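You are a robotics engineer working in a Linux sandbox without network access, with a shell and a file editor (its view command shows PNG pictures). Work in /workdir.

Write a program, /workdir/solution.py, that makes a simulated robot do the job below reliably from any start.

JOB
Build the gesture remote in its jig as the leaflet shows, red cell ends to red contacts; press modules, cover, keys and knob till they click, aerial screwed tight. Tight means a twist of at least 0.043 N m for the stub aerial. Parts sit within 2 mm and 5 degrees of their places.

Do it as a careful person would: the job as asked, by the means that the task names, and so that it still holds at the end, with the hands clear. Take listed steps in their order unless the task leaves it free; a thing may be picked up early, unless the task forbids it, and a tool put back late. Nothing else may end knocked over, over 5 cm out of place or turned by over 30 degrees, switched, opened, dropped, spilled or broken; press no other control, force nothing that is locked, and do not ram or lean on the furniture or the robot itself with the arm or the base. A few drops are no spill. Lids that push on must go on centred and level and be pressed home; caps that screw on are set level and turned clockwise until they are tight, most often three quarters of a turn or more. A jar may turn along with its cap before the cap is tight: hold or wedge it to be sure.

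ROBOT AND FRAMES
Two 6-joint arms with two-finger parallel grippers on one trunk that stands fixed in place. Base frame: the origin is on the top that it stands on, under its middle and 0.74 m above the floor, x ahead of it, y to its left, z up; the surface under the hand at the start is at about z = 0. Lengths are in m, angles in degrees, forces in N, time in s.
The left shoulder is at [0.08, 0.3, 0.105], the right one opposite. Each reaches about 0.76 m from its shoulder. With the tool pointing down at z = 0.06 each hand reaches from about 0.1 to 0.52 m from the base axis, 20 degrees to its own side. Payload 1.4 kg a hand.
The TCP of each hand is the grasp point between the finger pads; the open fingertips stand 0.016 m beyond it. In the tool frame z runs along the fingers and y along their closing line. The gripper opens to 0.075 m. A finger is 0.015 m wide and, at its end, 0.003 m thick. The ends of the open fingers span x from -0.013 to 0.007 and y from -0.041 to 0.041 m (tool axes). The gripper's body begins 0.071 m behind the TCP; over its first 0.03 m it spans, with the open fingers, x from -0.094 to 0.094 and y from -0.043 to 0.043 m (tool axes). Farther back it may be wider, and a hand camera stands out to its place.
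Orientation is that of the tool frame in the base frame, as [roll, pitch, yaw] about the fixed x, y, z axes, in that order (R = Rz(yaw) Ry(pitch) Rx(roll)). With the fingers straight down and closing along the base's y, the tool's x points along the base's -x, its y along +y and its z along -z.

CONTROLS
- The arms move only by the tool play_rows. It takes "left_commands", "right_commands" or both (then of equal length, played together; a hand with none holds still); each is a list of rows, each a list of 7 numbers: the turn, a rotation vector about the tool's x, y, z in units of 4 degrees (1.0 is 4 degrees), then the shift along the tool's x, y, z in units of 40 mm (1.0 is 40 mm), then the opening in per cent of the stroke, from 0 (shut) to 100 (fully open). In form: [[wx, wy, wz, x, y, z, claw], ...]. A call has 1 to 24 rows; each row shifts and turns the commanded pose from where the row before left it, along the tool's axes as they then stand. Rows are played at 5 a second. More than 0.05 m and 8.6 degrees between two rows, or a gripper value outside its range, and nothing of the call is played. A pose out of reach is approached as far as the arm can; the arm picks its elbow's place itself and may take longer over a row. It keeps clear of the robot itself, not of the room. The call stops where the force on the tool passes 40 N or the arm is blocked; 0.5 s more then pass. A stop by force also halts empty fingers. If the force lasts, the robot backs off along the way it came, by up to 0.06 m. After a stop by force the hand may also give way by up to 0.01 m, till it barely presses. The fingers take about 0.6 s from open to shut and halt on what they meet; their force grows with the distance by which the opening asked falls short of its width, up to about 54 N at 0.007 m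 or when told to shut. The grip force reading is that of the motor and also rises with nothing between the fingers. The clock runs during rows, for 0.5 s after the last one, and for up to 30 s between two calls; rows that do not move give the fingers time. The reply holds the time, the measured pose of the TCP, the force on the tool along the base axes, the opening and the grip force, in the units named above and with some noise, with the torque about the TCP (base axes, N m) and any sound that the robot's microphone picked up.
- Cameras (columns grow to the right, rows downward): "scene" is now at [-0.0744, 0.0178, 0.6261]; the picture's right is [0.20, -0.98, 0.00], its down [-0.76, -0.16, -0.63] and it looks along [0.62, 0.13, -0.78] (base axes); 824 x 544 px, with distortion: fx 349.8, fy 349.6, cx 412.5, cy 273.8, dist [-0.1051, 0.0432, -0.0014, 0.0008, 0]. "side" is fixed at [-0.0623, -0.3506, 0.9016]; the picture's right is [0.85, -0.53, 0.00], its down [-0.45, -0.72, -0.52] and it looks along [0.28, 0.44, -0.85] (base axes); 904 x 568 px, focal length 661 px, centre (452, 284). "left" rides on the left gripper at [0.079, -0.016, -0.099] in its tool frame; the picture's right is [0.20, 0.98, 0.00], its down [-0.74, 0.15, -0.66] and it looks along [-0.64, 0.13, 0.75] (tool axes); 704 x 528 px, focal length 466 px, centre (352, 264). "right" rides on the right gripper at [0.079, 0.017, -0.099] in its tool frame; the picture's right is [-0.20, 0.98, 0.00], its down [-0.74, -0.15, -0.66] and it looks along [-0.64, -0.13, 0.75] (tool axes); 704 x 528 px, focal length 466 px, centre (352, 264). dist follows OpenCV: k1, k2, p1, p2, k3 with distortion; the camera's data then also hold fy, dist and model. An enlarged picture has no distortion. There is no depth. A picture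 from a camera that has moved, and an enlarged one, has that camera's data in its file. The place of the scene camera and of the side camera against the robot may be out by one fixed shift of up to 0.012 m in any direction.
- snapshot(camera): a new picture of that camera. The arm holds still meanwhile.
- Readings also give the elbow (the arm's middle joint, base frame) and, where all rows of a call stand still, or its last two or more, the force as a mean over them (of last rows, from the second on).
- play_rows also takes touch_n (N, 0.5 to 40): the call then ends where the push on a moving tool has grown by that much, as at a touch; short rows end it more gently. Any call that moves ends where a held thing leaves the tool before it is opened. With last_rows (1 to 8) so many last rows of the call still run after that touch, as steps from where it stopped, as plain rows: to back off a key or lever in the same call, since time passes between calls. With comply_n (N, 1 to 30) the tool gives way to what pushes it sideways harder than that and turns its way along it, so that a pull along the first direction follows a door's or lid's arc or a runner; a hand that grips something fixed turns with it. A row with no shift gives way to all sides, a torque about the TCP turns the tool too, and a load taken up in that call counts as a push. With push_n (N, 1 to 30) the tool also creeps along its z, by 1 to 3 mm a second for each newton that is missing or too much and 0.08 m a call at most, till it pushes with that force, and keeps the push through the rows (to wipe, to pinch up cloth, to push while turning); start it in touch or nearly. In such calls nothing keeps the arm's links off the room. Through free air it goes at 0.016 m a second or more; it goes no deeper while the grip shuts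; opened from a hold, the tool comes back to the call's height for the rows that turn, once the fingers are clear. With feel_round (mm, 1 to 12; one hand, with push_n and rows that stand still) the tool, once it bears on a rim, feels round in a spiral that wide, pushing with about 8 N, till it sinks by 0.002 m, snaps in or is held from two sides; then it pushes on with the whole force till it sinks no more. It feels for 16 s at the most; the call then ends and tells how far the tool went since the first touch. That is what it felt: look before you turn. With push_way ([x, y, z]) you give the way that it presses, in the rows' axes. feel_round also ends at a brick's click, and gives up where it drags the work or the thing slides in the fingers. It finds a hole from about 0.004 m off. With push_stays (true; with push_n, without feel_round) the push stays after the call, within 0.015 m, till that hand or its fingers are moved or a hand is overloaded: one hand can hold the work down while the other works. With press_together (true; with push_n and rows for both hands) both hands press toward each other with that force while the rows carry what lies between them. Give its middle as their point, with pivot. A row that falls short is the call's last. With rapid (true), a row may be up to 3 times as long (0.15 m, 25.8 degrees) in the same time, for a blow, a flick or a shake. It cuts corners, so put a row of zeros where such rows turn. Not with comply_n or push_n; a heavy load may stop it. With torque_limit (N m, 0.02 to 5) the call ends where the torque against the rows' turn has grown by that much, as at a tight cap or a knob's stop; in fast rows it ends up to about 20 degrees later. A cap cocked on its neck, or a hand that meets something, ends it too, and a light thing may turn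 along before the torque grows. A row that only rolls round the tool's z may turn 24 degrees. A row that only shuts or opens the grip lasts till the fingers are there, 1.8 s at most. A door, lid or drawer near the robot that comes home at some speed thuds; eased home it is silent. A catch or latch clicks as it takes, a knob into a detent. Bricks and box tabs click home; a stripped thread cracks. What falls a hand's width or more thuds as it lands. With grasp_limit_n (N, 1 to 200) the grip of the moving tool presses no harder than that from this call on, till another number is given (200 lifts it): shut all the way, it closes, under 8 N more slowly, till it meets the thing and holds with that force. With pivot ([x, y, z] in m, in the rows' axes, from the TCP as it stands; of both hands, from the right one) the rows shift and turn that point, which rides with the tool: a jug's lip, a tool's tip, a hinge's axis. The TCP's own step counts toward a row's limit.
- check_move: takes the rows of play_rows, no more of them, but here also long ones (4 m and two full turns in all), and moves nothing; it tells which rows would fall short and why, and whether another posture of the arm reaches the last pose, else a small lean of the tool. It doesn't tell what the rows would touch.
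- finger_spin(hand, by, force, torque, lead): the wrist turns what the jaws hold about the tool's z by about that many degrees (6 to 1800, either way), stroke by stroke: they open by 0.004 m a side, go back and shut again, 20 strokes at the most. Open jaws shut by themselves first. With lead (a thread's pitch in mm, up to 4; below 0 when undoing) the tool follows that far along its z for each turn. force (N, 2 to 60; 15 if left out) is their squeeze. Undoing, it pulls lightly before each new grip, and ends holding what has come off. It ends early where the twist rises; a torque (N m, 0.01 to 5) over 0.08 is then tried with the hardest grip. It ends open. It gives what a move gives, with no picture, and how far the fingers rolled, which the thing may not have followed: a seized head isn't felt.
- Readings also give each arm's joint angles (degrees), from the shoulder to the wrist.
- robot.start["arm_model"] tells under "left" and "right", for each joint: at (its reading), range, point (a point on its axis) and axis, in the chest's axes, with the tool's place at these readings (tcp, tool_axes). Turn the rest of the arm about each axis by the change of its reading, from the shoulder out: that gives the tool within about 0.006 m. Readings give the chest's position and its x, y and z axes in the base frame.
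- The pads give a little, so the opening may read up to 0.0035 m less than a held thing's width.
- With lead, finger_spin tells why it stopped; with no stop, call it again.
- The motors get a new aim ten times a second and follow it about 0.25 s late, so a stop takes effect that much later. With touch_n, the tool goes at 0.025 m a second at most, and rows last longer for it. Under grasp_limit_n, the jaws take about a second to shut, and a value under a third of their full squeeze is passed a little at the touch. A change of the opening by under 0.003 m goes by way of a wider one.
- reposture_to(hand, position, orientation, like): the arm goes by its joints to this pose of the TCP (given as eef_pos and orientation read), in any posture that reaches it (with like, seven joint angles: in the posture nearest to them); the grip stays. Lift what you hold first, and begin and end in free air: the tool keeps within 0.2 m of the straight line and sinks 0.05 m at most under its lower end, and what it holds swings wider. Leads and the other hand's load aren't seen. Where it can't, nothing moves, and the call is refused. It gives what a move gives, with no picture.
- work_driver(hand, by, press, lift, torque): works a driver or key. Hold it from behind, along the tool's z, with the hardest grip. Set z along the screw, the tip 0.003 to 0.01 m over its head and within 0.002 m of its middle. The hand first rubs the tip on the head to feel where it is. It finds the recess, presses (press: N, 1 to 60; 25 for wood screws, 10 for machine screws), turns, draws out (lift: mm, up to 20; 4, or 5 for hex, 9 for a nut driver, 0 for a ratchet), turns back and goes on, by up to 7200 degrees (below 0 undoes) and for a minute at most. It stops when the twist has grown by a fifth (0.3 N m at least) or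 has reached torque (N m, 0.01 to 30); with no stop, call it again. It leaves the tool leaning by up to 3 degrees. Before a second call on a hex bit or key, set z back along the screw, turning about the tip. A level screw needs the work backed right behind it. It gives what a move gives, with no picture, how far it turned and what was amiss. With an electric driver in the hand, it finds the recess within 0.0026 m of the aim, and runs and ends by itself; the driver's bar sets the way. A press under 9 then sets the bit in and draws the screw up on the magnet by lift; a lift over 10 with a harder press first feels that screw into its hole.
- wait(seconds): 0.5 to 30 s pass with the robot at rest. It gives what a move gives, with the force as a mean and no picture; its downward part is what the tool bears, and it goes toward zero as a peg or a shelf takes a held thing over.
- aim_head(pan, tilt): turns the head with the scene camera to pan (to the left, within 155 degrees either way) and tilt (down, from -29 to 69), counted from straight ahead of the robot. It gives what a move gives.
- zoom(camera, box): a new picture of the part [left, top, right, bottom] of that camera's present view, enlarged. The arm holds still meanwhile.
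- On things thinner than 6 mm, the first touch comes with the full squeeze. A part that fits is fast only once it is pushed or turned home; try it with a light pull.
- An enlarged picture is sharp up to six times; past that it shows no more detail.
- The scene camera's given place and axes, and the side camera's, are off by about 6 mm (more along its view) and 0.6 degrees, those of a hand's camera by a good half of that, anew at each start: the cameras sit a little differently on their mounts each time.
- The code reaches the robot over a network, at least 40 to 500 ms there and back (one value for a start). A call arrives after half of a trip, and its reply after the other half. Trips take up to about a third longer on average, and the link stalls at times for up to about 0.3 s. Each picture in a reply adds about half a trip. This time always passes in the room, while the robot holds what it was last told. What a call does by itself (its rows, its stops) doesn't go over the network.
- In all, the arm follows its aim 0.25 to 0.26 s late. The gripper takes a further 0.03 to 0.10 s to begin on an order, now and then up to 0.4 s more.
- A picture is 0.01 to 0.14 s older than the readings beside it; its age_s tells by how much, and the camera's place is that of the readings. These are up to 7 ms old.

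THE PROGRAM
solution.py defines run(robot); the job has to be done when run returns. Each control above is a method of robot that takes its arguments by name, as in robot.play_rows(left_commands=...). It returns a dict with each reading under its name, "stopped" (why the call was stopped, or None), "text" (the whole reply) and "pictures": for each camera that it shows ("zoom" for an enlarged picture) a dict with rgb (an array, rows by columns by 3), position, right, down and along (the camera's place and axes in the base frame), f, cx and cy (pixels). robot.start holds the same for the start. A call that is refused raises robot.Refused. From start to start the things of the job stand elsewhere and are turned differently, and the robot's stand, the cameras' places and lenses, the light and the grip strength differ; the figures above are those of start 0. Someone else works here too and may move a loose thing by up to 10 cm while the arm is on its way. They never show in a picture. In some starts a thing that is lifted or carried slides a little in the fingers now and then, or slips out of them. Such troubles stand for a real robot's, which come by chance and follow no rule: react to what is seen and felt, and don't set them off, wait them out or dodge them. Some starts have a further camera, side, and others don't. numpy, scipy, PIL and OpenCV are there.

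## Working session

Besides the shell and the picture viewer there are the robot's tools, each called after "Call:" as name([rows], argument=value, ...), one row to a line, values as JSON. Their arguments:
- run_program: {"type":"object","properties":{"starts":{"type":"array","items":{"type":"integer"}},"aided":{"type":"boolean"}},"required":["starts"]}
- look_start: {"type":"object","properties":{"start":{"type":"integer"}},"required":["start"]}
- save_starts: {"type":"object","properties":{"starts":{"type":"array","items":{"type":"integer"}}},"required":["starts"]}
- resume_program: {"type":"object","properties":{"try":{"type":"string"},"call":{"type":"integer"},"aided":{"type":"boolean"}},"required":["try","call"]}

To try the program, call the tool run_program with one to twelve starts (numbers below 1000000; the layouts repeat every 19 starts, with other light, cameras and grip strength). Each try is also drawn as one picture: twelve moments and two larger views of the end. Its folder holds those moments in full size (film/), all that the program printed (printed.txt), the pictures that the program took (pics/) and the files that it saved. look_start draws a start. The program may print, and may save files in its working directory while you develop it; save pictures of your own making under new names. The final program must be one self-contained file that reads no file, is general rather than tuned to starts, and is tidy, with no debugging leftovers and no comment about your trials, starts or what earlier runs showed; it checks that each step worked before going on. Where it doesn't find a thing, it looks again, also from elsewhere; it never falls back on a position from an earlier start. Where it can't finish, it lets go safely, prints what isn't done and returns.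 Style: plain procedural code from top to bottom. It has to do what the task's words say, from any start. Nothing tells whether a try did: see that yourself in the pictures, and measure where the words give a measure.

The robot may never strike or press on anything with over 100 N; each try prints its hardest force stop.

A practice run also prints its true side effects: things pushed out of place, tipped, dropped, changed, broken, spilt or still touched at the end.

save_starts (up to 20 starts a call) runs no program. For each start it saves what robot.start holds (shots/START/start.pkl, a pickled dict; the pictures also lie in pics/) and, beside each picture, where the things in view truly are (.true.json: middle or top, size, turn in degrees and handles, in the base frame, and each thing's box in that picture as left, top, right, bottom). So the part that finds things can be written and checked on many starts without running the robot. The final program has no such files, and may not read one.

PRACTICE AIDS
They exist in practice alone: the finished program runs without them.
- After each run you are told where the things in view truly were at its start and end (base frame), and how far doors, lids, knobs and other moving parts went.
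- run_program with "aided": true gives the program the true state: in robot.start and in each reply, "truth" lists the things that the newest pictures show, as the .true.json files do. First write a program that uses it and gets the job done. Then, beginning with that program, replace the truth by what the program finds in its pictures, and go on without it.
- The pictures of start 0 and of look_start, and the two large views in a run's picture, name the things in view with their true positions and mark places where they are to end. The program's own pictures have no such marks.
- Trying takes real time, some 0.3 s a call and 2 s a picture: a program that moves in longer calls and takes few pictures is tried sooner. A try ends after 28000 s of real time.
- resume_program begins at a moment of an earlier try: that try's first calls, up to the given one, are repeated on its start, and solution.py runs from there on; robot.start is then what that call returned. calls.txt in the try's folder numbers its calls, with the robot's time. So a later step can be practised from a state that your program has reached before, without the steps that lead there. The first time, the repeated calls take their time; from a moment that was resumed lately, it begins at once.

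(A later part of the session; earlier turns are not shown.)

```bash
cd /workdir && cat src/20_arm.py src/40_room.py src/45_motion.py
```

```text
# ---------------------------------------------------------------- the arms and their errors
# Joint angles here: swing, shoulder, elbow, wrist, sideways tilt and roll, counted alike for both arms.

JOINT_RANGES = np.radians([[-135, 135], [-85, 115], [18, 172], [-87, 87], [-85, 85], [-118, 118]])
JOINT_PLAY = np.radians([0.08, 0.3, 0.22, 0.45, 0.42, 0.45])
# The errors of an arm: joint offsets, shift and turn of its foot, shift and turn of its tool, sag of two joints.
ERROR_SIZES = np.r_[np.radians([2.5] * 6), [12 * MM, 12 * MM, 4 * MM], np.radians([0.6] * 3), [1.2 * MM] * 3, np.radians([0.3] * 3),
                    np.radians([2, 0.5])]


def reading(reply, side):
    return pose(reply[side + '_eef_pos'], Rotation.from_euler('xyz', reply[side + '_orientation'], degrees=True).as_matrix())


def camera_pose(picture):
    return pose(picture['position'], Rotation.from_matrix(np.c_[picture['right'], picture['down'], picture['along']]).as_matrix())


def make_arm(start, side):
    model = start['arm_model'][side]
    foot, shoulder, _, elbow, wrist, tilt, roll = np.array(model['point']) + start['chest position']
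    roll_axis = unit(np.array(model['axis'][6]))
    centre = roll + roll_axis * ((tilt - roll) @ roll_axis)
    return {'side': side, 'outward': np.sign(foot[1]), 'foot': foot * [1, 1, 0],
            'shoulder': (np.linalg.norm((shoulder - foot)[:2]), shoulder[2]),
            'links': np.linalg.norm([elbow - shoulder, wrist - elbow, centre - wrist], axis=1),
            'bend': np.radians(angle_between(elbow - shoulder, wrist - elbow) - model['at'][3]),
            'tcp': np.array(model['tool_axes']) @ (np.array(model['tcp']) + start['chest position'] - centre),
            'camera': inverse(reading(start, side)) @ camera_pose(start['pictures'][side]), 'mount': np.eye(4),
            'errors': np.zeros(len(ERROR_SIZES)), 'sightings': [], 'fix': np.eye(4), 'parked': None,
            'read': reading(start, side), 'opening': start[side + '_grip_width'], 'claw': 100.0, 'held': None}


def arm_points(arm, q):
    """Shoulder, elbow, wrist and wrist centre."""
    slants = np.cumsum(q[..., 1:4], -1) + [0, arm['bend'], 0]
    steps = np.stack([np.sin(slants), np.cos(slants)], -1) * arm['links'][:, None]
    out, up = np.moveaxis(np.cumsum(np.insert(steps, 0, arm['shoulder'], -2), -2), -1, 0)
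    return np.stack([out * np.cos(q[..., :1]), out * np.sin(q[..., :1]), up], -1) + arm['foot']


def forward(arm, q):
    degrees = np.degrees(q)
    R = (turn(UP, degrees[..., 0]) @ turn(ASIDE, degrees[..., 1:4].sum(-1)) @ turn(AHEAD, degrees[..., 4])
         @ turn(UP, degrees[..., 5]))
    return pose(arm_points(arm, q)[..., 3, :] + R @ arm['tcp'], R)


def joints_for(arm, T):
    """The joint angles for a tool pose; NaN where it is too far."""
    centre = T[..., :3, 3] - T[..., :3, :3] @ arm['tcp'] - arm['foot']
    swing = np.arctan2(centre[..., 1], centre[..., 0])
    cos, sin = np.cos(swing)[..., None], np.sin(swing)[..., None]
    out_row, side_row = cos * T[..., 0, :3] + sin * T[..., 1, :3], cos * T[..., 1, :3] - sin * T[..., 0, :3]
    slant = np.arctan2(out_row[..., 2], T[..., 2, 2]) % (2 * np.pi)
    upper, fore, last = arm['links']
    out = np.hypot(centre[..., 0], centre[..., 1]) - arm['shoulder'][0] - last * np.sin(slant)
    up = centre[..., 2] - arm['shoulder'][1] - last * np.cos(slant)
    with np.errstate(invalid='ignore'):
        crook = np.arccos((out ** 2 + up ** 2 - upper ** 2 - fore ** 2) / (2 * upper * fore))
    shoulder = np.arctan2(out, up) - np.arctan2(fore * np.sin(crook), upper + fore * np.cos(crook))
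    elbow = crook - arm['bend']
    return np.stack([swing, shoulder, elbow, slant - shoulder - elbow, -np.arcsin(np.clip(side_row[..., 2], -1, 1)),
                     np.arctan2(side_row[..., 0], side_row[..., 1])], -1)


def error_parts(arm, errors, q):
    """The joints' errors at these angles, and the errors of foot and tool as poses."""
    offsets = np.broadcast_to(errors[:6], q.shape).copy()
    offsets[..., 1] += errors[18] * (0.5 * np.sin(q[..., 1]) - 0.2)
    offsets[..., 3] += errors[19] * np.sin(q[..., 1:4].sum(-1))
    return offsets, nudged(np.eye(4), errors[6:12], arm['foot']), nudged(np.eye(4), errors[12:18])


def true_pose(arm, q, errors=None):
    offsets, foot, tool = error_parts(arm, arm['errors'] if errors is None else errors, q)
    return foot @ forward(arm, q + offsets) @ tool


def joints_to_reach(arm, T):
    """The joint angles to ask for, so that the tool truly gets to T."""
    _, foot, tool = error_parts(arm, arm['errors'], np.zeros(6))
    q = joints_for(arm, inverse(foot) @ T @ inverse(tool))
    return q - error_parts(arm, arm['errors'], q - arm['errors'][:6])[0]


def joint_room(q):
    """Degrees left to the nearest end of a joint's range."""
    return np.nan_to_num(np.degrees(np.minimum(q - JOINT_RANGES[:, 0], JOINT_RANGES[:, 1] - q).min(-1)), nan=-99.0)


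def hand_pose(arm):
    """Where the tool truly is: by the arm's calibration, and by what its camera last saw here."""
    return arm['fix'] @ true_pose(arm, joints_for(arm, arm['read']))


def calibrate(arm):
    """Fit the arm's errors to its sightings: the joint angles, the camera's true pose and the weights of that."""
    q, cameras, weights = [np.array(column) for column in zip(*arm['sightings'])]
    seen = cameras @ inverse(arm['mount'] @ arm['camera'])
    roots = np.swapaxes(np.linalg.cholesky(weights), 1, 2)

    def misfit(errors):
        return (roots @ difference(true_pose(arm, q, errors), seen)[..., None])[..., 0]

    for _ in range(4):
        now = misfit(arm['errors'])
        slopes = np.stack([(misfit(arm['errors'] + step) - now) * 1e3 for step in np.diag(ERROR_SIZES) / 1e3], -1)
        trust = 1 / np.sqrt(1 + np.sum(now ** 2, 1, keepdims=True) / 30)
        slopes, now = (slopes * trust[..., None]).reshape(-1, len(ERROR_SIZES)), (now * trust).ravel()
        arm['errors'] = arm['errors'] - ERROR_SIZES * np.linalg.solve(
            slopes.T @ slopes + np.eye(len(ERROR_SIZES)), slopes.T @ now + arm['errors'] / ERROR_SIZES)


def tool_pose(position, facing, pitch=0.0, lean=0.0):
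    """The tool with its camera facing that heading, and the fingers pitched that way and leant sideways."""
    return pose(position, turn(UP, facing) @ turn(ASIDE, 180 - np.asarray(pitch, float)) @ turn(AHEAD, lean))


# ---------------------------------------------------------------- what stands in the hands' way

def built_solids(job):
    """What can be seen of the remote as far as it is built, in its own frame."""
    done = [part for part in job['parts'] if part['done']]
    kinds = [part['kind'] for part in done]
    if 'cover' in kinds:
        solids, hidden = set_at(place_at(0, 0, BOARD_SEAT), STEMS), ('cell', 'board', 'module')
    else:
        solids, hidden = ([], ('cell',)) if 'board' in kinds else (TRAY_INSIDE, ())
    return TRAY + solids + [solid for part in done if part['kind'] not in hidden for solid in set_at(part['place'], part['solids'])]


def update_bench(job):
    job['remote shape'], job['bench shape'] = make_shape(built_solids(job)), make_shape(built_solids(job) + JIG + MAT)


def loose_things(job, but=None):
    return [(part['shape'], part['T']) for part in job['parts']
            if part['T'] is not None and not part['done'] and part is not but]


def fixed_things(job):
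    feet = [cone('black', *(arm['foot'][:2] + arm['errors'][6:8]) / MM, 0, 130, 90) for arm in job['arms']]
    posts = feet + [cone('black', 0, 0, 0, 40, 100), cone('black', 0, 0, 0, 600, 50)]
    return [(job['bench shape'], job['bench']), (make_shape(PEGS + RAILS + LEAFLET + WALL), job['bench']), (make_shape(posts), np.eye(4))]


def within_mat(job, points):
    """How far points lie inside the mat's edge, in m."""
    right, away, _ = np.moveaxis(carry(inverse(job['bench']), points), -1, 0)
    return np.minimum(0.34 - np.abs(right), 0.16 - np.abs(away - 0.015))


def on_table(job, point):
    right, away, _ = carry(inverse(job['bench']), point) / MM
    return TABLE_ENDS[0] < right < TABLE_ENDS[1] and away < 200 and point[0] > 0.02


def height_map(things, centre, half, step):
    """The heights of the things' tops on a square grid."""
    corner, size = centre[:2] - half, int(2 * half / step) + 1
    heights, outlines = np.zeros((size, size), np.float32), []
    for shape, T in things:
        points = carry(T, shape['corners'])
        cells = np.round((points[:, :2] - corner) / step * 16).astype(np.int32)
        outlines += [(points[ring, 2].max(), cells[ring]) for ring in shape['rings']]
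    for top, cells in sorted(outlines, key=lambda outline: outline[0]):
        cv2.fillConvexPoly(heights, cv2.convexHull(cells), float(top), shift=4)
    return {'corner': corner, 'step': step, 'heights': heights}


def widened(chart, margin):
    size = 2 * int(round(margin / chart['step'])) + 1
    return {**chart, 'heights': cv2.dilate(chart['heights'], cv2.getStructuringElement(cv2.MORPH_ELLIPSE, (size, size)))}


def heights_at(chart, points):
    cells = np.clip(((points[..., :2] - chart['corner']) / chart['step'] + 0.5).astype(int), 0, len(chart['heights']) - 1)
    return chart['heights'][cells[..., 1], cells[..., 0]]


def hand_outline():
    """Points on the hand in its own frame, with how far each moves out with the held width and with the gap beside it."""
    points = []
    for z, least, thick in [(15.5, -4, 2), (12.5, -7, 2.8), (9, -10, 3.6), (4, -14.5, 4.5), (-2, -20, 5.4), (-10, -27, 6.5),
                            (-22, -37.5, 11), (-38, -52, 17.5), (-52, -95, 26)]:
        for side in (-1, 1):
            along = np.linspace(least, 7, int(np.ceil((7 - least) / (5 if z > -12 else 15))) + 1)
            points += [(x, side * thick, z, side, side) for x in along]
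            points += [(x, side * 0.7, z, side, side * out) for x in (along if z > 15 else (least, 7)) for out in (0, 0.7)]
    points += [(x, y, -55, 0, 0) for x in (-95, -65, -30, 0) for y in (-42, -20, 0, 20, 42)]
    points += [(x, y, z, 0, 0) for x, z in [(72, -90), (100, -100)] for y in (-32, -10, 10, 32)]
    points += [(x, y, -170, 0, 0) for x in (-80, -10) for y in (-40, 40)]
    return np.array(points) * [MM, MM, MM, 1, 1]


HAND = hand_outline()


def hand_points(T, width, gap):
    sideways = HAND[:, 3] * np.asarray(width)[..., None] / 2 + HAND[:, 4] * gap
    return carry(T, HAND[:, :3]) + sideways[..., None] * T[..., None, :3, 1]


def surroundings(job, centre, but):
    """Height maps round a place, each with the cost of a hand that is clear of it but not of the one before."""
    fixed = fixed_things(job)
    hard, both = [height_map(things, centre, 0.22, MM) for things in (fixed, fixed + loose_things(job, but))]
    return [(widened(both, 4 * MM), 0.0), (widened(both, 2 * MM), 0.6), (widened(both, MM), 1.5), (both, 4.0),
            (widened(hard, MM), 9.0), (hard, 12.0)]


def crowding(charts, T, widths, gap):
    """The cost of the hand's nearness to other things at each of the poses."""
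    cost = np.full(len(T), np.inf)
    for first in range(0, len(T), 1500):
        which = np.arange(first, min(first + 1500, len(T)))
        points = hand_points(T[which], widths[which], gap)
        for chart, price in charts:
            clear = (points[..., 2] > heights_at(chart, points) + 1.2 * MM).all(1)
            cost[which[clear]] = price
            which, points = which[~clear], points[~clear]
    return cost


HAND_BALLS = np.array([(-44, 0, -120, 45), (82, 20, -114, 19)] + [(x, side * y, z, radius) for side in (-1, 1) for x, y, z, radius in [
    (-84, 52, -58, 18), (-44, 40, -50, 24), (-5, 42, -60, 26), (-7, 33, -2, 17)]]) * MM
BALL_RADII = np.r_[np.array([48, 45, 40, 40, 50, 60, 45, 35, 35, 42, 50]) * MM, HAND_BALLS[:, 3]]
POST_BALLS = np.array([[-0.15 * z, 0, z, 0.025 if z else 0.06] for z in np.arange(0, 0.6, 0.04)])


def arm_balls(arm, q):
    """The centres of balls that cover an arm, from its foot to its hand."""
    shoulder, elbow, wrist, centre = np.moveaxis(arm_points(arm, q), -2, 0)
    links = [a + (b - a) * share for a, b in ((shoulder, elbow), (elbow, wrist)) for share in (0.25, 0.5, 0.75, 1.0)]
    foot = np.broadcast_to(arm['foot'] + 0.04 * UP, shoulder.shape)
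    hand = carry(forward(arm, q), HAND_BALLS[:, :3] * [1, -arm['outward'], 1])
    return np.concatenate([np.stack([foot, shoulder] + links + [centre], -2), hand], -2)


def rod_gap(points, first, last, radius):
    """How far points lie outside a round rod between two ends."""
    along = last - first
    share = np.clip(np.sum((points - first) * along, -1, keepdims=True) / np.sum(along * along, -1, keepdims=True), 0, 1)
    return np.linalg.norm(points - first - share * along, axis=-1) - radius


def body_gap(arm, q):
    """How far an arm keeps from its own foot and upper arm, the head's post, the other arm and the wall."""
    balls = arm_balls(arm, q).astype(np.float32)
    hand, foot = balls[..., 11:, :], arm['foot']
    others = np.linalg.norm(balls[..., 3:, None, :] - arm['keep off'][:, :3].astype(np.float32), axis=-1) - arm['keep off'][:, 3]
    plate = np.stack([hand[..., 0] - foot[0] - 0.04, np.abs(np.abs(hand[..., 1]) - abs(foot[1])) - 0.103, hand[..., 2] - 0.05], -1)
    own = np.minimum.reduce([rod_gap(hand, foot, foot + 0.07 * UP, 0.045), rod_gap(hand, balls[..., 1:2, :], balls[..., 5:6, :], 0.04),
                             np.linalg.norm(plate.clip(0), axis=-1)])
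    return np.minimum.reduce([(others.min(-1) - BALL_RADII[3:]).min(-1), (own - BALL_RADII[11:]).min(-1),
                              (arm['wall'] - balls[..., 1] - BALL_RADII).min(-1)])


def rest_pose(arm, swing):
    return tool_pose(arm['foot'] + turn(UP, swing * arm['outward']) @ [0.33, 0, 0.2], swing * arm['outward'], 15)


def mark_out(job):
    """Choose how far aside each arm rests, and note what the other must then keep off."""
    for arm in job['arms']:
        arm['wall'], arm['keep off'] = carry(job['bench'], [TABLE_ENDS[0] * MM, 0, 0])[1] - 0.015, POST_BALLS
        swings = np.arange(-10, 101, 5)
        clear = np.array([body_gap(arm, joints_for(arm, rest_pose(arm, swing))) > 0.025 for swing in swings])
        arm['rest'] = swings[max(np.cumprod(clear).sum() - 1, 0)]
    for arm, other in zip(job['arms'], job['arms'][::-1]):
        arm['keep off'] = np.r_[POST_BALLS, np.c_[arm_balls(other, joints_for(other, rest_pose(other, other['rest']))), BALL_RADII]]


def strain(arm, T, rise=0.03):
    """The cost of tool poses to an arm that must also get that far above them."""
    q = joints_to_reach(arm, np.stack([T, shifted(T, rise * UP)]))
    room, elbow = joint_room(q).min(0), np.nan_to_num(np.degrees(q[..., 2]).min(0))
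    gap = np.full(room.shape, -1.0)
    gap[room > 1] = body_gap(arm, q[0][room > 1])
    cost = ((angle_between(T[..., :3, 2], -UP) / 28) ** 2 + 1.5 * np.clip(1 - room / 7, 0, None)
            + np.clip(45 - elbow, 0, None) / 12 + 4 * np.clip(1 - gap / 0.035, 0, None) ** 2 + np.clip(9 - gap / MM, 0, None))
    return np.where(gap > -0.008, cost, np.inf)


# ---------------------------------------------------------------- moving

def note_reply(job, reply):
    for arm in job['arms']:
        if arm['side'] + '_eef_pos' in reply:
            arm['read'], arm['opening'] = reading(reply, arm['side']), reply[arm['side'] + '_grip_width']
            arm['borne'], arm['twist'] = reply[arm['side'] + '_wrist_force'][2], -arm['read'][:3, 2] @ reply[arm['side'] + '_torque']
    if any(sound in str(reply.get('heard')) for sound in ('snap', 'click')) and job['at work']['kind'] in CLICKING:
        job['at work']['fast'] = True
    log_reply(job, reply)  #DEV
    return reply


def command_for(arm, T):
    """The pose to ask for, so that the tool truly gets to T."""
    q = joints_to_reach(arm, inverse(arm['fix']) @ T)
    if np.isnan(q).any():
        raise RuntimeError('a pose is out of reach')
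    return forward(arm, q)


def rows_through(arm, commands, stride=0.04):
    rows = []
    for A, B in zip([arm['read']] + list(commands), commands):
        step, (mm, degrees) = difference(B, A), apart(B, A)
        count = int(max(mm * MM / stride, degrees / 8)) + 1
        stations = [nudged(A, step * k / count) for k in range(count + 1)]
        for first, second in zip(stations, stations[1:]):
            D = inverse(first) @ second
            rows.append(np.r_[np.degrees(rotation_vector(D[:3, :3])) / 4, D[:3, 3] / 0.04])
    return rows


def play(job, arm, rows, still=0, **options):
    """Play rows, and make sure that nothing was lost or run into on the way."""
    rows = [[float(x) for x in row] + [arm['claw']] for row in list(rows) + [np.zeros(6)] * still]
    arm['parked'] = None
    for first in range(0, len(rows), 24):
        reply = note_reply(job, job['robot'].play_rows(**{arm['side'] + '_commands': rows[first:first + 24]}, **options))
        part, emptied = arm['held'], 'left the tool' in str(reply['stopped'])
        if part is not None and (emptied or arm['opening'] < 4 * MM):
            arm['held'] = None
            raise RuntimeError('the %s slipped from the fingers' % part['name'])
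        if part is not None and arm['opening'] < arm['held width'] - 5 * MM:
            arm['held width'] = arm['opening']
            raise RuntimeError('the %s turned in the fingers' % part['name'])
        if emptied:
            return
        if reply['stopped'] and 'touch_n' not in options:
            raise RuntimeError('the %s hand was stopped' % arm['side'])


def glide(job, arm, T, still=1, stride=0.04, **options):
    play(job, arm, rows_through(arm, [command_for(arm, T)], stride), still, **options)


def settle(job, arm, T, within=0.6, tries=3):
    """Correct the hand till it stands within so many mm of a pose."""
    for _ in range(tries):
        mm, degrees = apart(hand_pose(arm), T)
        if mm < within and degrees < 1.5 * within:
            break
        glide(job, arm, T, still=2)


def miss(arm, T):
    """How far the fingertips, or what they hold, are from where the tool pose T would have them, in mm."""
    tip = FINGERTIP * UP if arm['held'] is None else arm['in hand'][:3, 3]
    return (carry(hand_pose(arm), tip) - carry(T, tip)) / MM


def sink(job, arm, T, rises, square_within=0.5):
    """Come down on a pose by way of these heights in mm, mending at each what the joints' friction left of the last step.

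    The wrist has the most play, so it is left alone while it is nearly square. False if the hand came down on something.
    """
    least = np.inf
    for rise in rises:
        aim, now = shifted(T, rise * MM * UP), hand_pose(arm)
        if miss(arm, aim)[2] > 0:
            glide(job, arm, shifted(now, -miss(arm, aim) * MM) if apart(aim, now)[1] < square_within else aim, stride=0.012)
            log(job, '   sink', rise, miss(arm, T), (difference(hand_pose(arm), T) * DEV_UNITS)[3:], 'F', arm['borne'])  #DEV
            least = min(least, arm['borne'])
            if arm['borne'] > least + 9 or miss(arm, aim)[2] > 10:
                return False
    return True


def set_opening(arm, width):
    arm['claw'] = float(np.clip(width / 0.075 * 100, 0, 100))


def lifted(arm, q, floor, pull):
    """Joint angles with the tool at least that high and drawn in, leaning it outward as far as the wrist needs."""
    T = forward(arm, q)
    across = turn(UP, np.degrees(q[:, 0])) @ ASIDE
    spots = T[:, :3, 3] + np.clip(floor - T[:, 2, 3], 0, None)[:, None] * UP - pull[:, None] * np.cross(across, UP)
    trials = joints_for(arm, pose(spots, turn(across, -np.arange(0, 62, 2.0)[:, None]) @ T[:, :3, :3]))
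    fits = joint_room(trials) >= np.minimum(joint_room(q) - 0.01, 1.0)
    return np.where(fits.any(0)[:, None], trials[fits.argmax(0), np.arange(len(q))], q)


def above(arm, T, rise):
    """A pose that far over T, leant outward if the arm needs it."""
    q = joints_for(arm, command_for(arm, T))[None]
    return arm['fix'] @ true_pose(arm, lifted(arm, q, forward(arm, q)[0, 2, 3] + rise, np.zeros(1))[0])


def lift(job, arm, rise):
    """Rise straight out of a tight place: the joints that turn back are led through their play at once."""
    q, top = joints_for(arm, arm['read']), above(arm, hand_pose(arm), rise)
    goal = joints_for(arm, command_for(arm, top))
    lead = np.clip(goal - q, -1.5 * JOINT_PLAY, 1.5 * JOINT_PLAY)
    play(job, arm, rows_through(arm, forward(arm, np.linspace(q, goal, int(rise / 0.008) + 2)[1:] + lead)), 1)
    if miss(arm, top)[2] < -6:
        glide(job, arm, top)


def load_points(arm):
    """Points on the hand and what it holds, in the tool frame."""
    points = hand_points(np.eye(4), max(arm['opening'], arm['claw'] * 0.00075 * (arm['held'] is None)), 0.0)[::3]
    if arm['held'] is None:
        return points
    shape = arm['held']['shape']
    grid = np.stack(np.meshgrid(*[np.linspace(a, b, int((b - a) / 0.025) + 2) for a, b in zip(shape['low'], shape['high'])]), -1)
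    return np.vstack([points, carry(arm['in hand'], grid.reshape(-1, 3))])


def route(job, arm, goal):
    """Joint angles on a way up, across and down to the goal's, clear of everything."""
    start = joints_for(arm, arm['read'])
    ends = forward(arm, np.array([start, goal]))
    mm, degrees = apart(*ends)
    far = mm > 60 or degrees > 30
    chart = widened(height_map(fixed_things(job) + loose_things(job, arm['held']), np.array([0.2, 0.0]), 0.8, 0.005), 0.012)
    share = np.linspace(0, 1, int(max(mm / 25, np.degrees(np.abs(goal - start)).max() / 5)) + 2)
    between, points, best = start + share[:, None] * (goal - start), load_points(arm), (np.inf, None)
    for floor in np.arange(ends[:, 2, 3].min(), 0.27, 0.015):
        for pull in (0, 0.04, -0.04, 0.08, -0.09):
            if 10 * (floor + abs(pull)) < best[0]:
                way = lifted(arm, between, floor, pull * np.clip(3 * np.sin(np.pi * share), 0, 1))
                swept = carry(true_pose(arm, way), points)
                sunk = np.maximum(heights_at(chart, swept) + 0.012, 0.072 * far) - swept[..., 2]
                risk = np.clip(np.maximum(sunk.max(1), 0.015 - body_gap(arm, way)), 0, 0.02).sum()
                cost = 10 * (floor + abs(pull)) + 100 * risk
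                best = min(best, (cost, way), key=lambda pair: pair[0])
    rise = [lifted(arm, np.array([q] * 4), np.linspace(z, forward(arm, top)[2, 3], 5)[:4], np.zeros(4))
            for q, z, top in [(start, ends[0, 2, 3], best[1][0]), (goal, ends[1, 2, 3], best[1][-1])]]
    return np.vstack([rise[0], best[1], rise[1][::-1]])


def thinned(commands):
    """The poses without those that a single row can pass by."""
    kept = [commands[0]]
    for here, then in zip(commands[1:], commands[2:]):
        mm, degrees = apart(then, kept[-1])
        legs = np.diff([kept[-1][:3, 3], here[:3, 3], then[:3, 3]], axis=0)
        if mm > 39 or degrees > 7.9 or np.linalg.norm(np.cross(*legs)) > 0.004 * max(mm * MM, 0.002):
            kept.append(here)
    return kept[1:] + [commands[-1]]


def travel(job, arm, T):
    """Take the hand to a pose by a safe way, with the other arm parked."""
    if apart(hand_pose(arm), T)[0] > 60:
        arm['fix'] = np.eye(4)
    goal = joints_for(arm, command_for(arm, T))
    for _ in range(3):
        play(job, arm, rows_through(arm, thinned(forward(arm, route(job, arm, goal)))), 1)
        mm, degrees = apart(hand_pose(arm), T)
        if mm < 20 and degrees < 6:
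            return settle(job, arm, T, 2.5)
        log(job, 'travel fell short', mm, degrees)  #DEV
    raise RuntimeError('the %s hand did not get through' % arm['side'])


def park(job, arm, short_by=0):
    """Put an arm aside, out of the other's way and the scene camera's."""
    swing = max(arm['rest'] - short_by, -25)
    if arm['parked'] != swing:
        travel(job, arm, rest_pose(arm, swing))
        arm['parked'] = swing


def take_turn(job, arm):
    """Clear the bench for this arm."""
    for other in job['arms']:
        if other is not arm:
            park(job, other)
```

```bash
cd /workdir && cat src/50_views.py src/60_plan.py
```

```text
# ---------------------------------------------------------------- cameras, and where they truly are

MAT_TINT = np.log([COLOURS['mat'][0] / COLOURS['mat'][1], 1, COLOURS['mat'][2] / COLOURS['mat'][1]])
GROUND, SURROUND = make_shape(TABLE), make_shape(JIG + MAT)


def arm_of(job, camera):
    return next((arm for arm in job['arms'] if arm['side'] == camera), None)


def camera_now(job, camera):
    arm, eye = arm_of(job, camera), job['eyes'][camera]
    return hand_pose(arm) @ arm['mount'] @ arm['camera'] if arm else camera_pose(eye['picture']) @ eye['fix']


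def zoom_box(job, camera, point, span):
    """The part of a camera's view that shows about that many metres round a point."""
    picture = job['eyes'][camera]['picture']
    x, y, z = carry(inverse(camera_now(job, camera)), point)
    flat, size = np.array([x, y]) / z, np.array(picture['rgb'].shape[1::-1])
    if picture.get('dist') is not None:
        flat = flat * (1 + picture['dist'][0] * (flat @ flat) + picture['dist'][1] * (flat @ flat) ** 2)
    half = size / 2 * np.clip(span / z * picture['f'] / size[1], 1 / 6, 1)
    centre = np.clip(flat * picture['f'] + [picture['cx'], picture['cy']], half, size - half)
    return [int(round(v)) for v in np.r_[centre - half, centre + half]]


def take_view(job, camera, point=None, span=None):
    """A new view from a camera: the whole of it, or enlarged round a point."""
    arm, eye = arm_of(job, camera), job['eyes'][camera]
    if point is None:
        picture = eye['picture'] = note_reply(job, job['robot'].snapshot(camera=camera))['pictures'][camera]
    else:
        picture = note_reply(job, job['robot'].zoom(camera=camera, box=zoom_box(job, camera, point, span)))['pictures']['zoom']
    view = {**make_view(picture, (1, 1, 1) if eye['gain'] is None else eye['gain']), 'camera': camera}
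    if arm:
        arm['read'] = view['T'] @ inverse(arm['camera'])
        aim_view(job, view)
    else:
        view['T'] = view['T'] @ eye['fix']
    return view


def aim_view(job, view):
    """Put a hand's view where that hand is now known to be, with the hand and its load in front."""
    arm = arm_of(job, view['camera'])
    view['T'], view['in front'] = camera_now(job, arm['side']), [(make_shape(finger_solids(arm['opening']) + PALM), hand_pose(arm))]


def bench_things(job):
    return [(job['bench shape'], job['bench']), (GROUND, job['bench'])]


def picture_grid(view, count=30):
    return np.stack(np.meshgrid(*[np.linspace(3, size - 4, count) for size in view['size']]), -1).reshape(-1, 2)


def gain_from_mat(colours):
    """The gains that give the mat its known tint, from colours that are mostly the mat's."""
    bright = colours[colours.sum(1) >= np.median(colours.sum(1))] + 1.0
    return np.exp(MAT_TINT - np.median(np.log(bright / bright[:, 1:2]), 0)).astype(np.float32)


def balance_colours(job, view):
    """Learn a camera's colour cast from the mat."""
    grid = picture_grid(view, 50)
    expected = look_along(view, bench_things(job) + loose_things(job) + view['in front'], grid)[4]
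    colours = sample(cv2.blur(view['raw'], (5, 5)).astype(np.float32), grid[expected == PALETTE.index('mat')])
    greenness = np.log((colours[:, 1] + 1) / (colours[:, 0] + 1))
    if len(colours) > 50:
        view['gain'] = job['eyes'][view['camera']]['gain'] = gain_from_mat(colours[np.abs(greenness - np.median(greenness)) < 0.12])


def find_bench(job):
    """Find the mat and the jig on it; they fix the frame in which everything else is measured."""
    view = take_view(job, 'scene')
    step = 4 * MM
    x, y = np.meshgrid(np.arange(0.0, 0.72, step), np.arange(-0.8, 0.8, step))
    pixels = project(view, np.stack([x, y, 0 * x + MAT_TOP], -1))
    plan = sample(smooth_image(view, 1.0), pixels) + 1
    usable = in_picture(view, pixels) & (plan.sum(2) > 0.5 * np.median(plan.sum(2)))
    greenness = np.log(plan[..., 1] / plan[..., 0])
    mat_level = np.percentile(greenness[usable], 92)
    is_mat = usable & (np.abs(greenness - mat_level) < 0.12)
    view['gain'] = job['eyes']['scene']['gain'] = gain_from_mat(plan[is_mat])
    evidence = np.where(is_mat, 1.0, np.where(usable & (greenness < mat_level), -1.0, 0.0)).astype(np.float32)
    u, v = np.meshgrid(np.arange(-55, 56) * step, np.arange(-100, 101) * step)
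    best = (-np.inf, None)
    for facing in range(-105, -74, 3):
        right, away, _ = np.moveaxis(np.stack([u, v, 0 * u], -1) @ turn(UP, facing) / MM, -1, 0)
        pattern = np.where((np.abs(right) < 340) & (np.abs(away - 15) < 160), 1.0, -1.0)
        pattern[(np.abs(right) < 92) & (np.abs(away) < 60)] = -3.0
        _, score, _, (column, row) = cv2.minMaxLoc(cv2.matchTemplate(evidence, pattern.astype(np.float32), cv2.TM_CCORR))
        best = max(best, (score, pose([x[0, column + 55], y[row + 100, 0], MAT_TOP], turn(UP, facing))), key=lambda pair: pair[0])
    shape, T = job['bench shape'], best[1]
    T = fit_edges([view], shape, T, [(GROUND, T)], weights=spread(12, 1.2), reaches=(8, 5, 3), count=900)[0]
    close = take_view(job, 'scene', T[:3, 3], 0.2)
    T = coarse_align(close, shape, T, [(GROUND, T)], 25)
    T, share, _ = fit_edges([view, close], shape, T, [(GROUND, T)], weights=spread(12, 1.2), reaches=(6, 4, 3, 2), count=900)
    log(job, 'bench', share, T[:3, 3] / MM, heading(T[:3, 0]))  #DEV
    if share < 0.25:
        return False
    job['bench'] = pose(at_height(view, project(view, T[:3, 3]), MAT_TOP), turn(UP, heading(T[:3, 0])))
    job['eyes']['scene']['fix'] = inverse(view['T'] @ inverse(job['eyes']['scene']['fix'])) @ job['bench'] @ inverse(T) @ view['T']
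    return True


def held_things(arm):
    return [] if arm['held'] is None else [(arm['held']['shape'], hand_pose(arm) @ arm['in hand'])]


def locate_hand(job, arm, view, mm=2.0, degrees=0.5, learn=False):
    """Correct where a hand is taken to be, by the bench in its view. Gives the share of the bench's edges that were met."""
    shape, bench, hand = job['bench shape'], job['bench'], hand_pose(arm)
    others = [(GROUND, bench)] + loose_things(job, arm['held']) + held_things(arm)
    prior = weights_from(spread(mm, degrees), hand[:3, 3] - bench[:3, 3])
    scale = view['f'] / job['eyes'][arm['side']]['picture']['f']
    reaches = [int(r * scale ** 0.7) for r in (14, 8, 4, 3)]
    fits = [fit_edges([view], shape, bench, others, bench, prior, reaches, 700)]
    for further in (0, -0.01, 0.01) if learn else ():
        for T, reach, twists in ((bench, 70, (-5, -2.5, 0, 2.5, 5)), (max(fits, key=lambda fit: fit[1])[0], 28, (-1.5, 0, 1.5))):
            T = coarse_align(view, shape, shifted(T, further * view['T'][:3, 2]), others, reach, twists)
            fits.append(fit_edges([view], shape, T, others, bench, prior, reaches, 500))
    T, share, weights = max(fits, key=lambda fit: fit[1])
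    log(job, 'locate', arm['side'], share, difference(bench @ inverse(T) @ hand, hand) * DEV_UNITS)  #DEV
    if share > 0.2:
        arm['fix'] = bench @ inverse(T) @ arm['fix']
        aim_view(job, view)
        if learn:
            seen = weights_from(weights - 0.99 * prior, bench[:3, 3] - hand[:3, 3])
            arm['sightings'].append((joints_for(arm, arm['read']), view['T'], loosened(seen, spread(0.5, 0.15))))
    return share


def locate_remote(job, arm, view):
    """Correct a hand's place by the remote alone, which has a little play in its jig."""
    bench = job['bench']
    others = [(SURROUND, bench), (GROUND, bench)] + loose_things(job, arm['held']) + held_things(arm)
    scale = view['f'] / job['eyes'][arm['side']]['picture']['f']
    T, share, _ = fit_edges([view], job['remote shape'], bench, others, bench, spread([0.7, 0.7, 0.3], [0.15, 0.15, 0.5]),
                            [int(r * scale ** 0.7) for r in (5, 3, 2)], 700)
    log(job, 'remote', share, difference(T, bench) * DEV_UNITS)  #DEV
    if share > 0.25:
        arm['fix'] = bench @ inverse(T) @ arm['fix']
        aim_view(job, view)


def locate_fingers(job, arm, views):
    """Learn how the camera sits on the hand, from the fingers in its views; the last of these is new."""
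    camera, along = arm['camera'], arm['camera'][:3, 2]
    shots = [({**view, 'T': camera, 'in front': []}, make_shape(finger_solids(view['opening']))) for view in views]
    axes = np.kron(np.eye(2), camera[:3, :3])
    prior = weights_from(axes @ spread([3, 3, 6], 0.3) @ axes.T, camera[:3, 3])

    def fit(shot, T, reaches):
        return fit_edges([shot[0]], shot[1], T, [], np.eye(4), prior, reaches)

    starts = [fit(shots[-1], coarse_align(*shots[-1], pose(depth * MM * along), [], 24), (8, 4, 3)) for depth in range(-12, 13, 3)]
    starts = [inverse(arm['mount'])] + [T for T, _, _ in sorted(starts, key=lambda start: -start[1])[:2]]
    fits = max(([fit(shot, T, (4, 3)) for shot in shots] for T in starts), key=lambda fits: sum(share for _, share, _ in fits))
    weights = [share ** 2 * loosened(weights, spread(0.3, 0.1)) for _, share, weights in fits]
    pull = sum(weight @ difference(T, np.eye(4)) for weight, (T, _, _) in zip(weights, fits))
    arm['mount'] = inverse(nudged(np.eye(4), np.linalg.solve(prior / 100 + sum(weights), pull)))
    log(job, 'fingers', arm['side'], np.array([100 * fit[1] for fit in fits]), carry(inverse(arm['mount']), [0, 0, 0.012]) / MM - [0, 0, 12])  #DEV
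    aim_view(job, views[-1])


def viewpoint(job, arm, target, swivel=0, pitch=0, lean=0, distance=0.08):
    """A pose from which the hand's camera sees a point, as near as can be to the one wished for."""
    wish = np.array([swivel, pitch, lean, distance])
    trials = np.stack(np.meshgrid(swivel + np.arange(-60, 61, 20), np.arange(-20, 61, 10), [0, lean],
                                  np.arange(0.08, 0.36, 0.02)), -1).reshape(-1, 4)
    T = tool_pose(target, heading(target - arm['foot']) + trials[:, 0], trials[:, 1], trials[:, 2])
    T = shifted(T, -trials[:, 3:] * (T[:, :3, :3] @ unit(np.array([-0.45, 0, 1]))) - 0.045 * T[:, :3, 0])
    chart = widened(height_map(fixed_things(job) + loose_things(job, arm['held']), target, 0.5, 0.005), 0.02)
    swept = carry(T, load_points(arm))
    clear = (swept[..., 2] > np.maximum(heights_at(chart, swept) + 0.015, 0.085)).all(1)
    q = joints_to_reach(arm, T)
    clear &= (joint_room(q) > 4) & (body_gap(arm, q) > 0.015)
    cost = np.where(clear, np.sum(((trials - wish) / [30, 15, 15, 0.05]) ** 2, 1), np.inf)
    if not np.isfinite(cost.min()):
        raise RuntimeError('no place to look from')
    return T[cost.argmin()]


def calibrate_arm(job, arm):
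    """Look at the tray from several sides to learn the arm's errors."""
    take_turn(job, arm)
    views = []
    for count, wish in enumerate([(0, 5, 0), (70, 0, 0), (20, 30, 18), (-20, 0, -18), (-70, 0, 0)]):
        set_opening(arm, (0.075, 0.02)[count % 2])
        travel(job, arm, viewpoint(job, arm, carry(job['bench'], 0.01 * UP), *wish))
        view = {**take_view(job, arm['side']), 'opening': arm['opening']}
        views.append(view)
        if not arm['sightings']:
            balance_colours(job, view)
        locate_fingers(job, arm, views)
        locate_hand(job, arm, view, *((6, 1.5) if arm['sightings'] else (12, 4)), learn=True)
        log_view(job, 'calibrate', view, bench_things(job)[:1] + view['in front'])  #DEV
        if arm['sightings']:
            calibrate(arm)
        arm['fix'] = np.eye(4)
    log(job, 'errors', arm['errors'] / ERROR_SIZES)  #DEV
    if len(arm['sightings']) < 2:
        raise RuntimeError('the %s hand could not see the tray' % arm['side'])


# ---------------------------------------------------------------- choosing grips

PICK_GAP, RELEASE_GAP, CELL_DROP = 2.5 * MM, 2.0 * MM, 5 * MM
ROUGH, STROKE = 12, 80


def goal_of(job, part):
    return job['bench'] @ part['place']


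def release_pose(job, part):
    """Where a part is let go: a cell a little over its cradle, which has no room for fingers; all else in its place."""
    return shifted(goal_of(job, part), CELL_DROP * (part['kind'] == 'cell') * UP)


def levelled(part, T):
    """The same pose of a round part, turned about its axis so that its y lies level."""
    if len(part['turns']) < 12:
        return T
    axis = unit(rotation_vector(part['turns'][1, :3, :3]))
    trials = T @ pose(R=turn(axis, np.arange(360.0)))
    return trials[trials[:, 2, 2 if part['kind'] == 'cell' else 0].argmax()] if abs(T[2, :3] @ axis) < 0.9 else T


def screwing_strain(arm, T, stud):
    """The strain of a clockwise stroke about the stud that begins at the tool poses T."""
    swings = pose(stud) @ pose(R=turn(UP, -np.linspace(-6, STROKE, 4))) @ pose(-stud)
    return strain(arm, swings[:, None] @ T, 0.012).max(0)


def grip_costs(job, part, T, fitting):
    """For each arm and each grip: the least cost of taking it with the part at T, and the pose of the part that it goes with."""
    charts = surroundings(job, carry(T, part['shape']['middle']), part)
    alike = T @ part['turns']
    tools = alike[:, None] @ part['grips']
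    usable = ((angle_between(tools[..., :3, 2], -UP) < (32 if fitting else 52)) & (np.abs(tools[..., 2, 1]) < 0.55)
              & (part['fitting'] | (not fitting)))
    costs = np.full((2,) + usable.shape, np.inf)
    screwing = fitting and part['kind'] == 'aerial'
    costs[:, usable] = [(screwing_strain(arm, tools[usable], T[:3, 3]) if screwing else strain(arm, tools[usable]))
                        + 6 * tools[usable][:, 2, 1] ** 2 for arm in job['arms']]
    usable = np.isfinite(costs).any(0)
    costs[:, usable] += crowding(charts, tools[usable], np.broadcast_to(part['widths'], usable.shape)[usable],
                                 RELEASE_GAP if fitting else PICK_GAP)
    if not fitting:
        for arm, cost in zip(job['arms'], costs):
            mm, degrees = apart(tools[usable], hand_pose(arm))
            cost[usable] += np.minimum(degrees / 60, 0.5) + 0.3 * (mm > 120)
        for tried in part['shunned']:
            mm, degrees = apart(tools[usable], tried)
            costs[:, usable] += 2.5 * np.exp(-(mm / 10) ** 2 - (degrees / 25) ** 2)
    return costs.min(1), alike[costs.argmin(1)]


def fittings(job, part):
    if 'fittings' not in part:
        part['fittings'] = grip_costs(job, part, release_pose(job, part), True)
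    return part['fittings']


def free_spots(job, part, arms):
    """Places on the mat or the table with room to put a part down, handy for the arms; and the headings that fit there."""
    shape, centre = part['shape'], np.array([0.3, 0.0])
    chart = widened(height_map(fixed_things(job) + loose_things(job, part), centre, 0.55, 0.004), 0.008)
    spots = np.stack(np.meshgrid(np.arange(0.12, 0.5, 0.015), np.arange(-0.4, 0.41, 0.015), [0.0]), -1).reshape(-1, 3)
    inside = within_mat(job, spots) / MM
    spots[:, 2] = np.where(inside > 0, MAT_TOP, 0.0)
    reach = sum(((np.linalg.norm(spots - arm['foot'], axis=1) - 0.3) / 0.08) ** 2 for arm in arms) + 1.0 * (inside < 0)
    spots, reach = spots[np.abs(inside) > 28], reach[np.abs(inside) > 28]
    found = []
    for margin in (0.03, 0.018, 0.008):
        if shape['radius'] < 0.05:
            half = np.array([1, 1]) * (shape['radius'] + margin)
        else:
            half = shape['high'][:2] + margin / 3
        footprint = np.stack(np.meshgrid(*[np.linspace(-h, h, int(h / 0.006) + 2) for h in half], [0.0]), -1).reshape(-1, 3)
        footprint = footprint[np.linalg.norm(footprint, axis=1) <= (half[0] if shape['radius'] < 0.05 else 1)]
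        footprints = carry(turns_about(UP, 24 if shape['radius'] >= 0.05 else 1), footprint)
        for index in np.argsort(reach)[:500]:
            if all(np.linalg.norm(spots[index] - other[0]) > 0.035 for other in found):
                fits = (heights_at(chart, footprints + spots[index]) < spots[index, 2] + 0.5 * MM).all(1)
                if fits.any():
                    found.append((spots[index], np.resize(fits, 24), (0.03 - margin) * 60))
                    if len(found) % 3 == 0:
                        break
    return found


def tipping(part, up):
    """For the upward directions in a part's frame: how far it would topple, and how far from upright it would then lie."""
    rests = carry(part['turns'], part['rests'])
    if len(part['turns']) > 12:
        axis = unit(rotation_vector(part['turns'][1, :3, :3]))
        off = np.abs(angle_between(up, axis)[..., None] - angle_between(part['rests'], axis))
    else:
        off = angle_between(up[..., None, None, :], rests).min(-2)
    return off.min(-1), angle_between(part['rests'], UP)[off.argmin(-1)]


def put_downs(part, picks):
    """The best ways to set a part down level with the fingers, as near upright as can be: cost, grip, pitch, height, tilt."""
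    grip, pitch = [a.ravel() for a in np.meshgrid(np.flatnonzero(np.isfinite(picks)), np.arange(-50, 51, 5.0))]
    tools = tool_pose(np.zeros(3), 0, pitch)
    parts = tools @ inverse(part['grips'][grip])
    topple, tilt = tipping(part, parts[:, 2, :3])
    keep = topple <= {'key': 26, 'knob': 31, 'module': 22, 'cell': 26}.get(part['kind'], 2)
    if part['kind'] == 'module':
        on_long_side = (np.abs(parts[:, 2, 0]) < 0.3) & (-0.38 < parts[:, 2, 2]) & (parts[:, 2, 2] < 0.71)
        keep &= on_long_side | (tilt < 1) | (tilt > 179)
    grip, pitch, tools, parts, topple, tilt = [a[keep] for a in (grip, pitch, tools, parts, topple, tilt)]
    resting = -carry(parts, part['shape']['corners'])[..., 2].min(1)
    height = np.maximum(resting, 1.5 * MM - carry(tools, HAND[:, :3])[..., 2].min(1))
    cost = (picks[grip] + part['costs'][grip] + (topple / 14) ** 2 + (height - resting) / MM + (pitch / 35) ** 2
            + np.where(tilt > 1, 6 + tilt / 12, 0))
    cost[height - resting > (3.5 if part['kind'] != 'aerial' else 0.5) * MM] = np.inf
    chosen, kinds = [], set()
    for i in np.argsort(cost):
        kind = (pitch[i] // 10, tilt[i], tuple(np.round(part['grips'][grip[i], :3, 1])))
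        if np.isfinite(cost[i]) and kind not in kinds and len(chosen) < 10:
            kinds.add(kind)
            chosen.append((cost[i] - (pitch[i] / 35) ** 2, grip[i], pitch[i], height[i], tilt[i]))
    return chosen


def onward_cost(job, part, T, places):
    """The cost of fitting a part from each of the upright poses, leaving aside what lies near it."""
    best = np.full(len(T), np.inf)
    for arm, costs in zip(job['arms'], places + part['costs']):
        grips = [g for g in np.argsort(costs)[:12] if np.isfinite(costs[g])]
        if grips:
            tools = (T[:, None] @ part['turns'][::max(1, len(part['turns']) // 4)])[:, :, None] @ part['grips'][grips]
            best = np.minimum(best, (strain(arm, tools) + costs[grips]).min((1, 2)))
    return best


def add_rough_grips(part):
    """Last resorts for a part that lies awkwardly: pinch it from above any way round, and let it turn in the fingers."""
    corners, grips = carry(part['T'], part['shape']['corners']) / MM, []
    for R in turn(UP, np.arange(0, 180, 15.0)):
        low, high = (corners @ R).min(0), (corners @ R).max(0)
        if high[1] - low[1] < 62:
            grips += grips_across(R @ (low + high) / 2, R[:, 1], high[1] - low[1], (1, 3), np.outer([0, -4, 4], R[:, 0]),
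                                  (-25, 0, 25), ROUGH + (high[1] - low[1]) / 5, False)
    for key, column in zip(('grips', 'widths', 'costs', 'fitting'), zip(*grips)):
        part[key] = np.concatenate([part[key], inverse(part['T']) @ column if key == 'grips' else column])
    del part['fittings']


def plan_part(job, part, only=None):
    """Choose arm and grip to take a part with, and where it goes then: home, or down again for a better grip; or None."""
    (places, goals), (picks, poses) = fittings(job, part), grip_costs(job, part, levelled(part, part['T']), False)
    picks[[only is not None and arm is not only for arm in job['arms']]] += 5
    costs = picks + 1.5 * places + part['costs']
    a, g = np.unravel_index(costs.argmin(), costs.shape)
    best = {'cost': costs[a, g], 'arm': job['arms'][a], 'grip': g, 'from': poses[a, g], 'to': goals[a, g], 'home': True}
    fitter = job['arms'][places.min(1).argmin()]
    for a, arm in enumerate(job['arms']):
        if best['cost'] < picks[a].min() + 1.5 * places.min() + 3:
            continue
        ways = put_downs(part, picks[a])
        for spot, fits, squeeze in free_spots(job, part, [arm, fitter]) if ways else []:
            charts = surroundings(job, spot, part)
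            for cost, g, pitch, height, tilt in ways:
                tools = tool_pose(spot + height * UP, np.arange(0, 360, 15.0), pitch)
                tools[:, :2, 3] += spot[:2] - carry(tools @ inverse(part['grips'][g]), part['shape']['middle'][None])[:, 0, :2]
                laid = tools @ inverse(part['grips'][g])
                costs = cost + 3 + squeeze + strain(arm, tools) + crowding(charts, tools, np.full(24, part['widths'][g]), PICK_GAP)
                costs[~fits[np.round(heading(laid[:, :3, 0]) / 15).astype(int) % 24]] = np.inf
                if costs.min() > best['cost']:
                    continue
                if tilt < 1:
                    righted = pose(laid[:, :3, 3], np.array([turn_between(T[:3, 2], UP) @ T[:3, :3] for T in laid]))
                    costs += onward_cost(job, part, righted, 1.5 * places)
                else:
                    costs += 1.5 * places.min() + 3 * (tools[:, :3, 0] @ unit(spot - arm['foot'])) ** 2
                if costs.min() < best['cost']:
                    best = {'cost': costs.min(), 'arm': arm, 'grip': g, 'from': poses[a, g], 'to': laid[costs.argmin()],
                            'home': False}
    return best if np.isfinite(best['cost']) else None
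```

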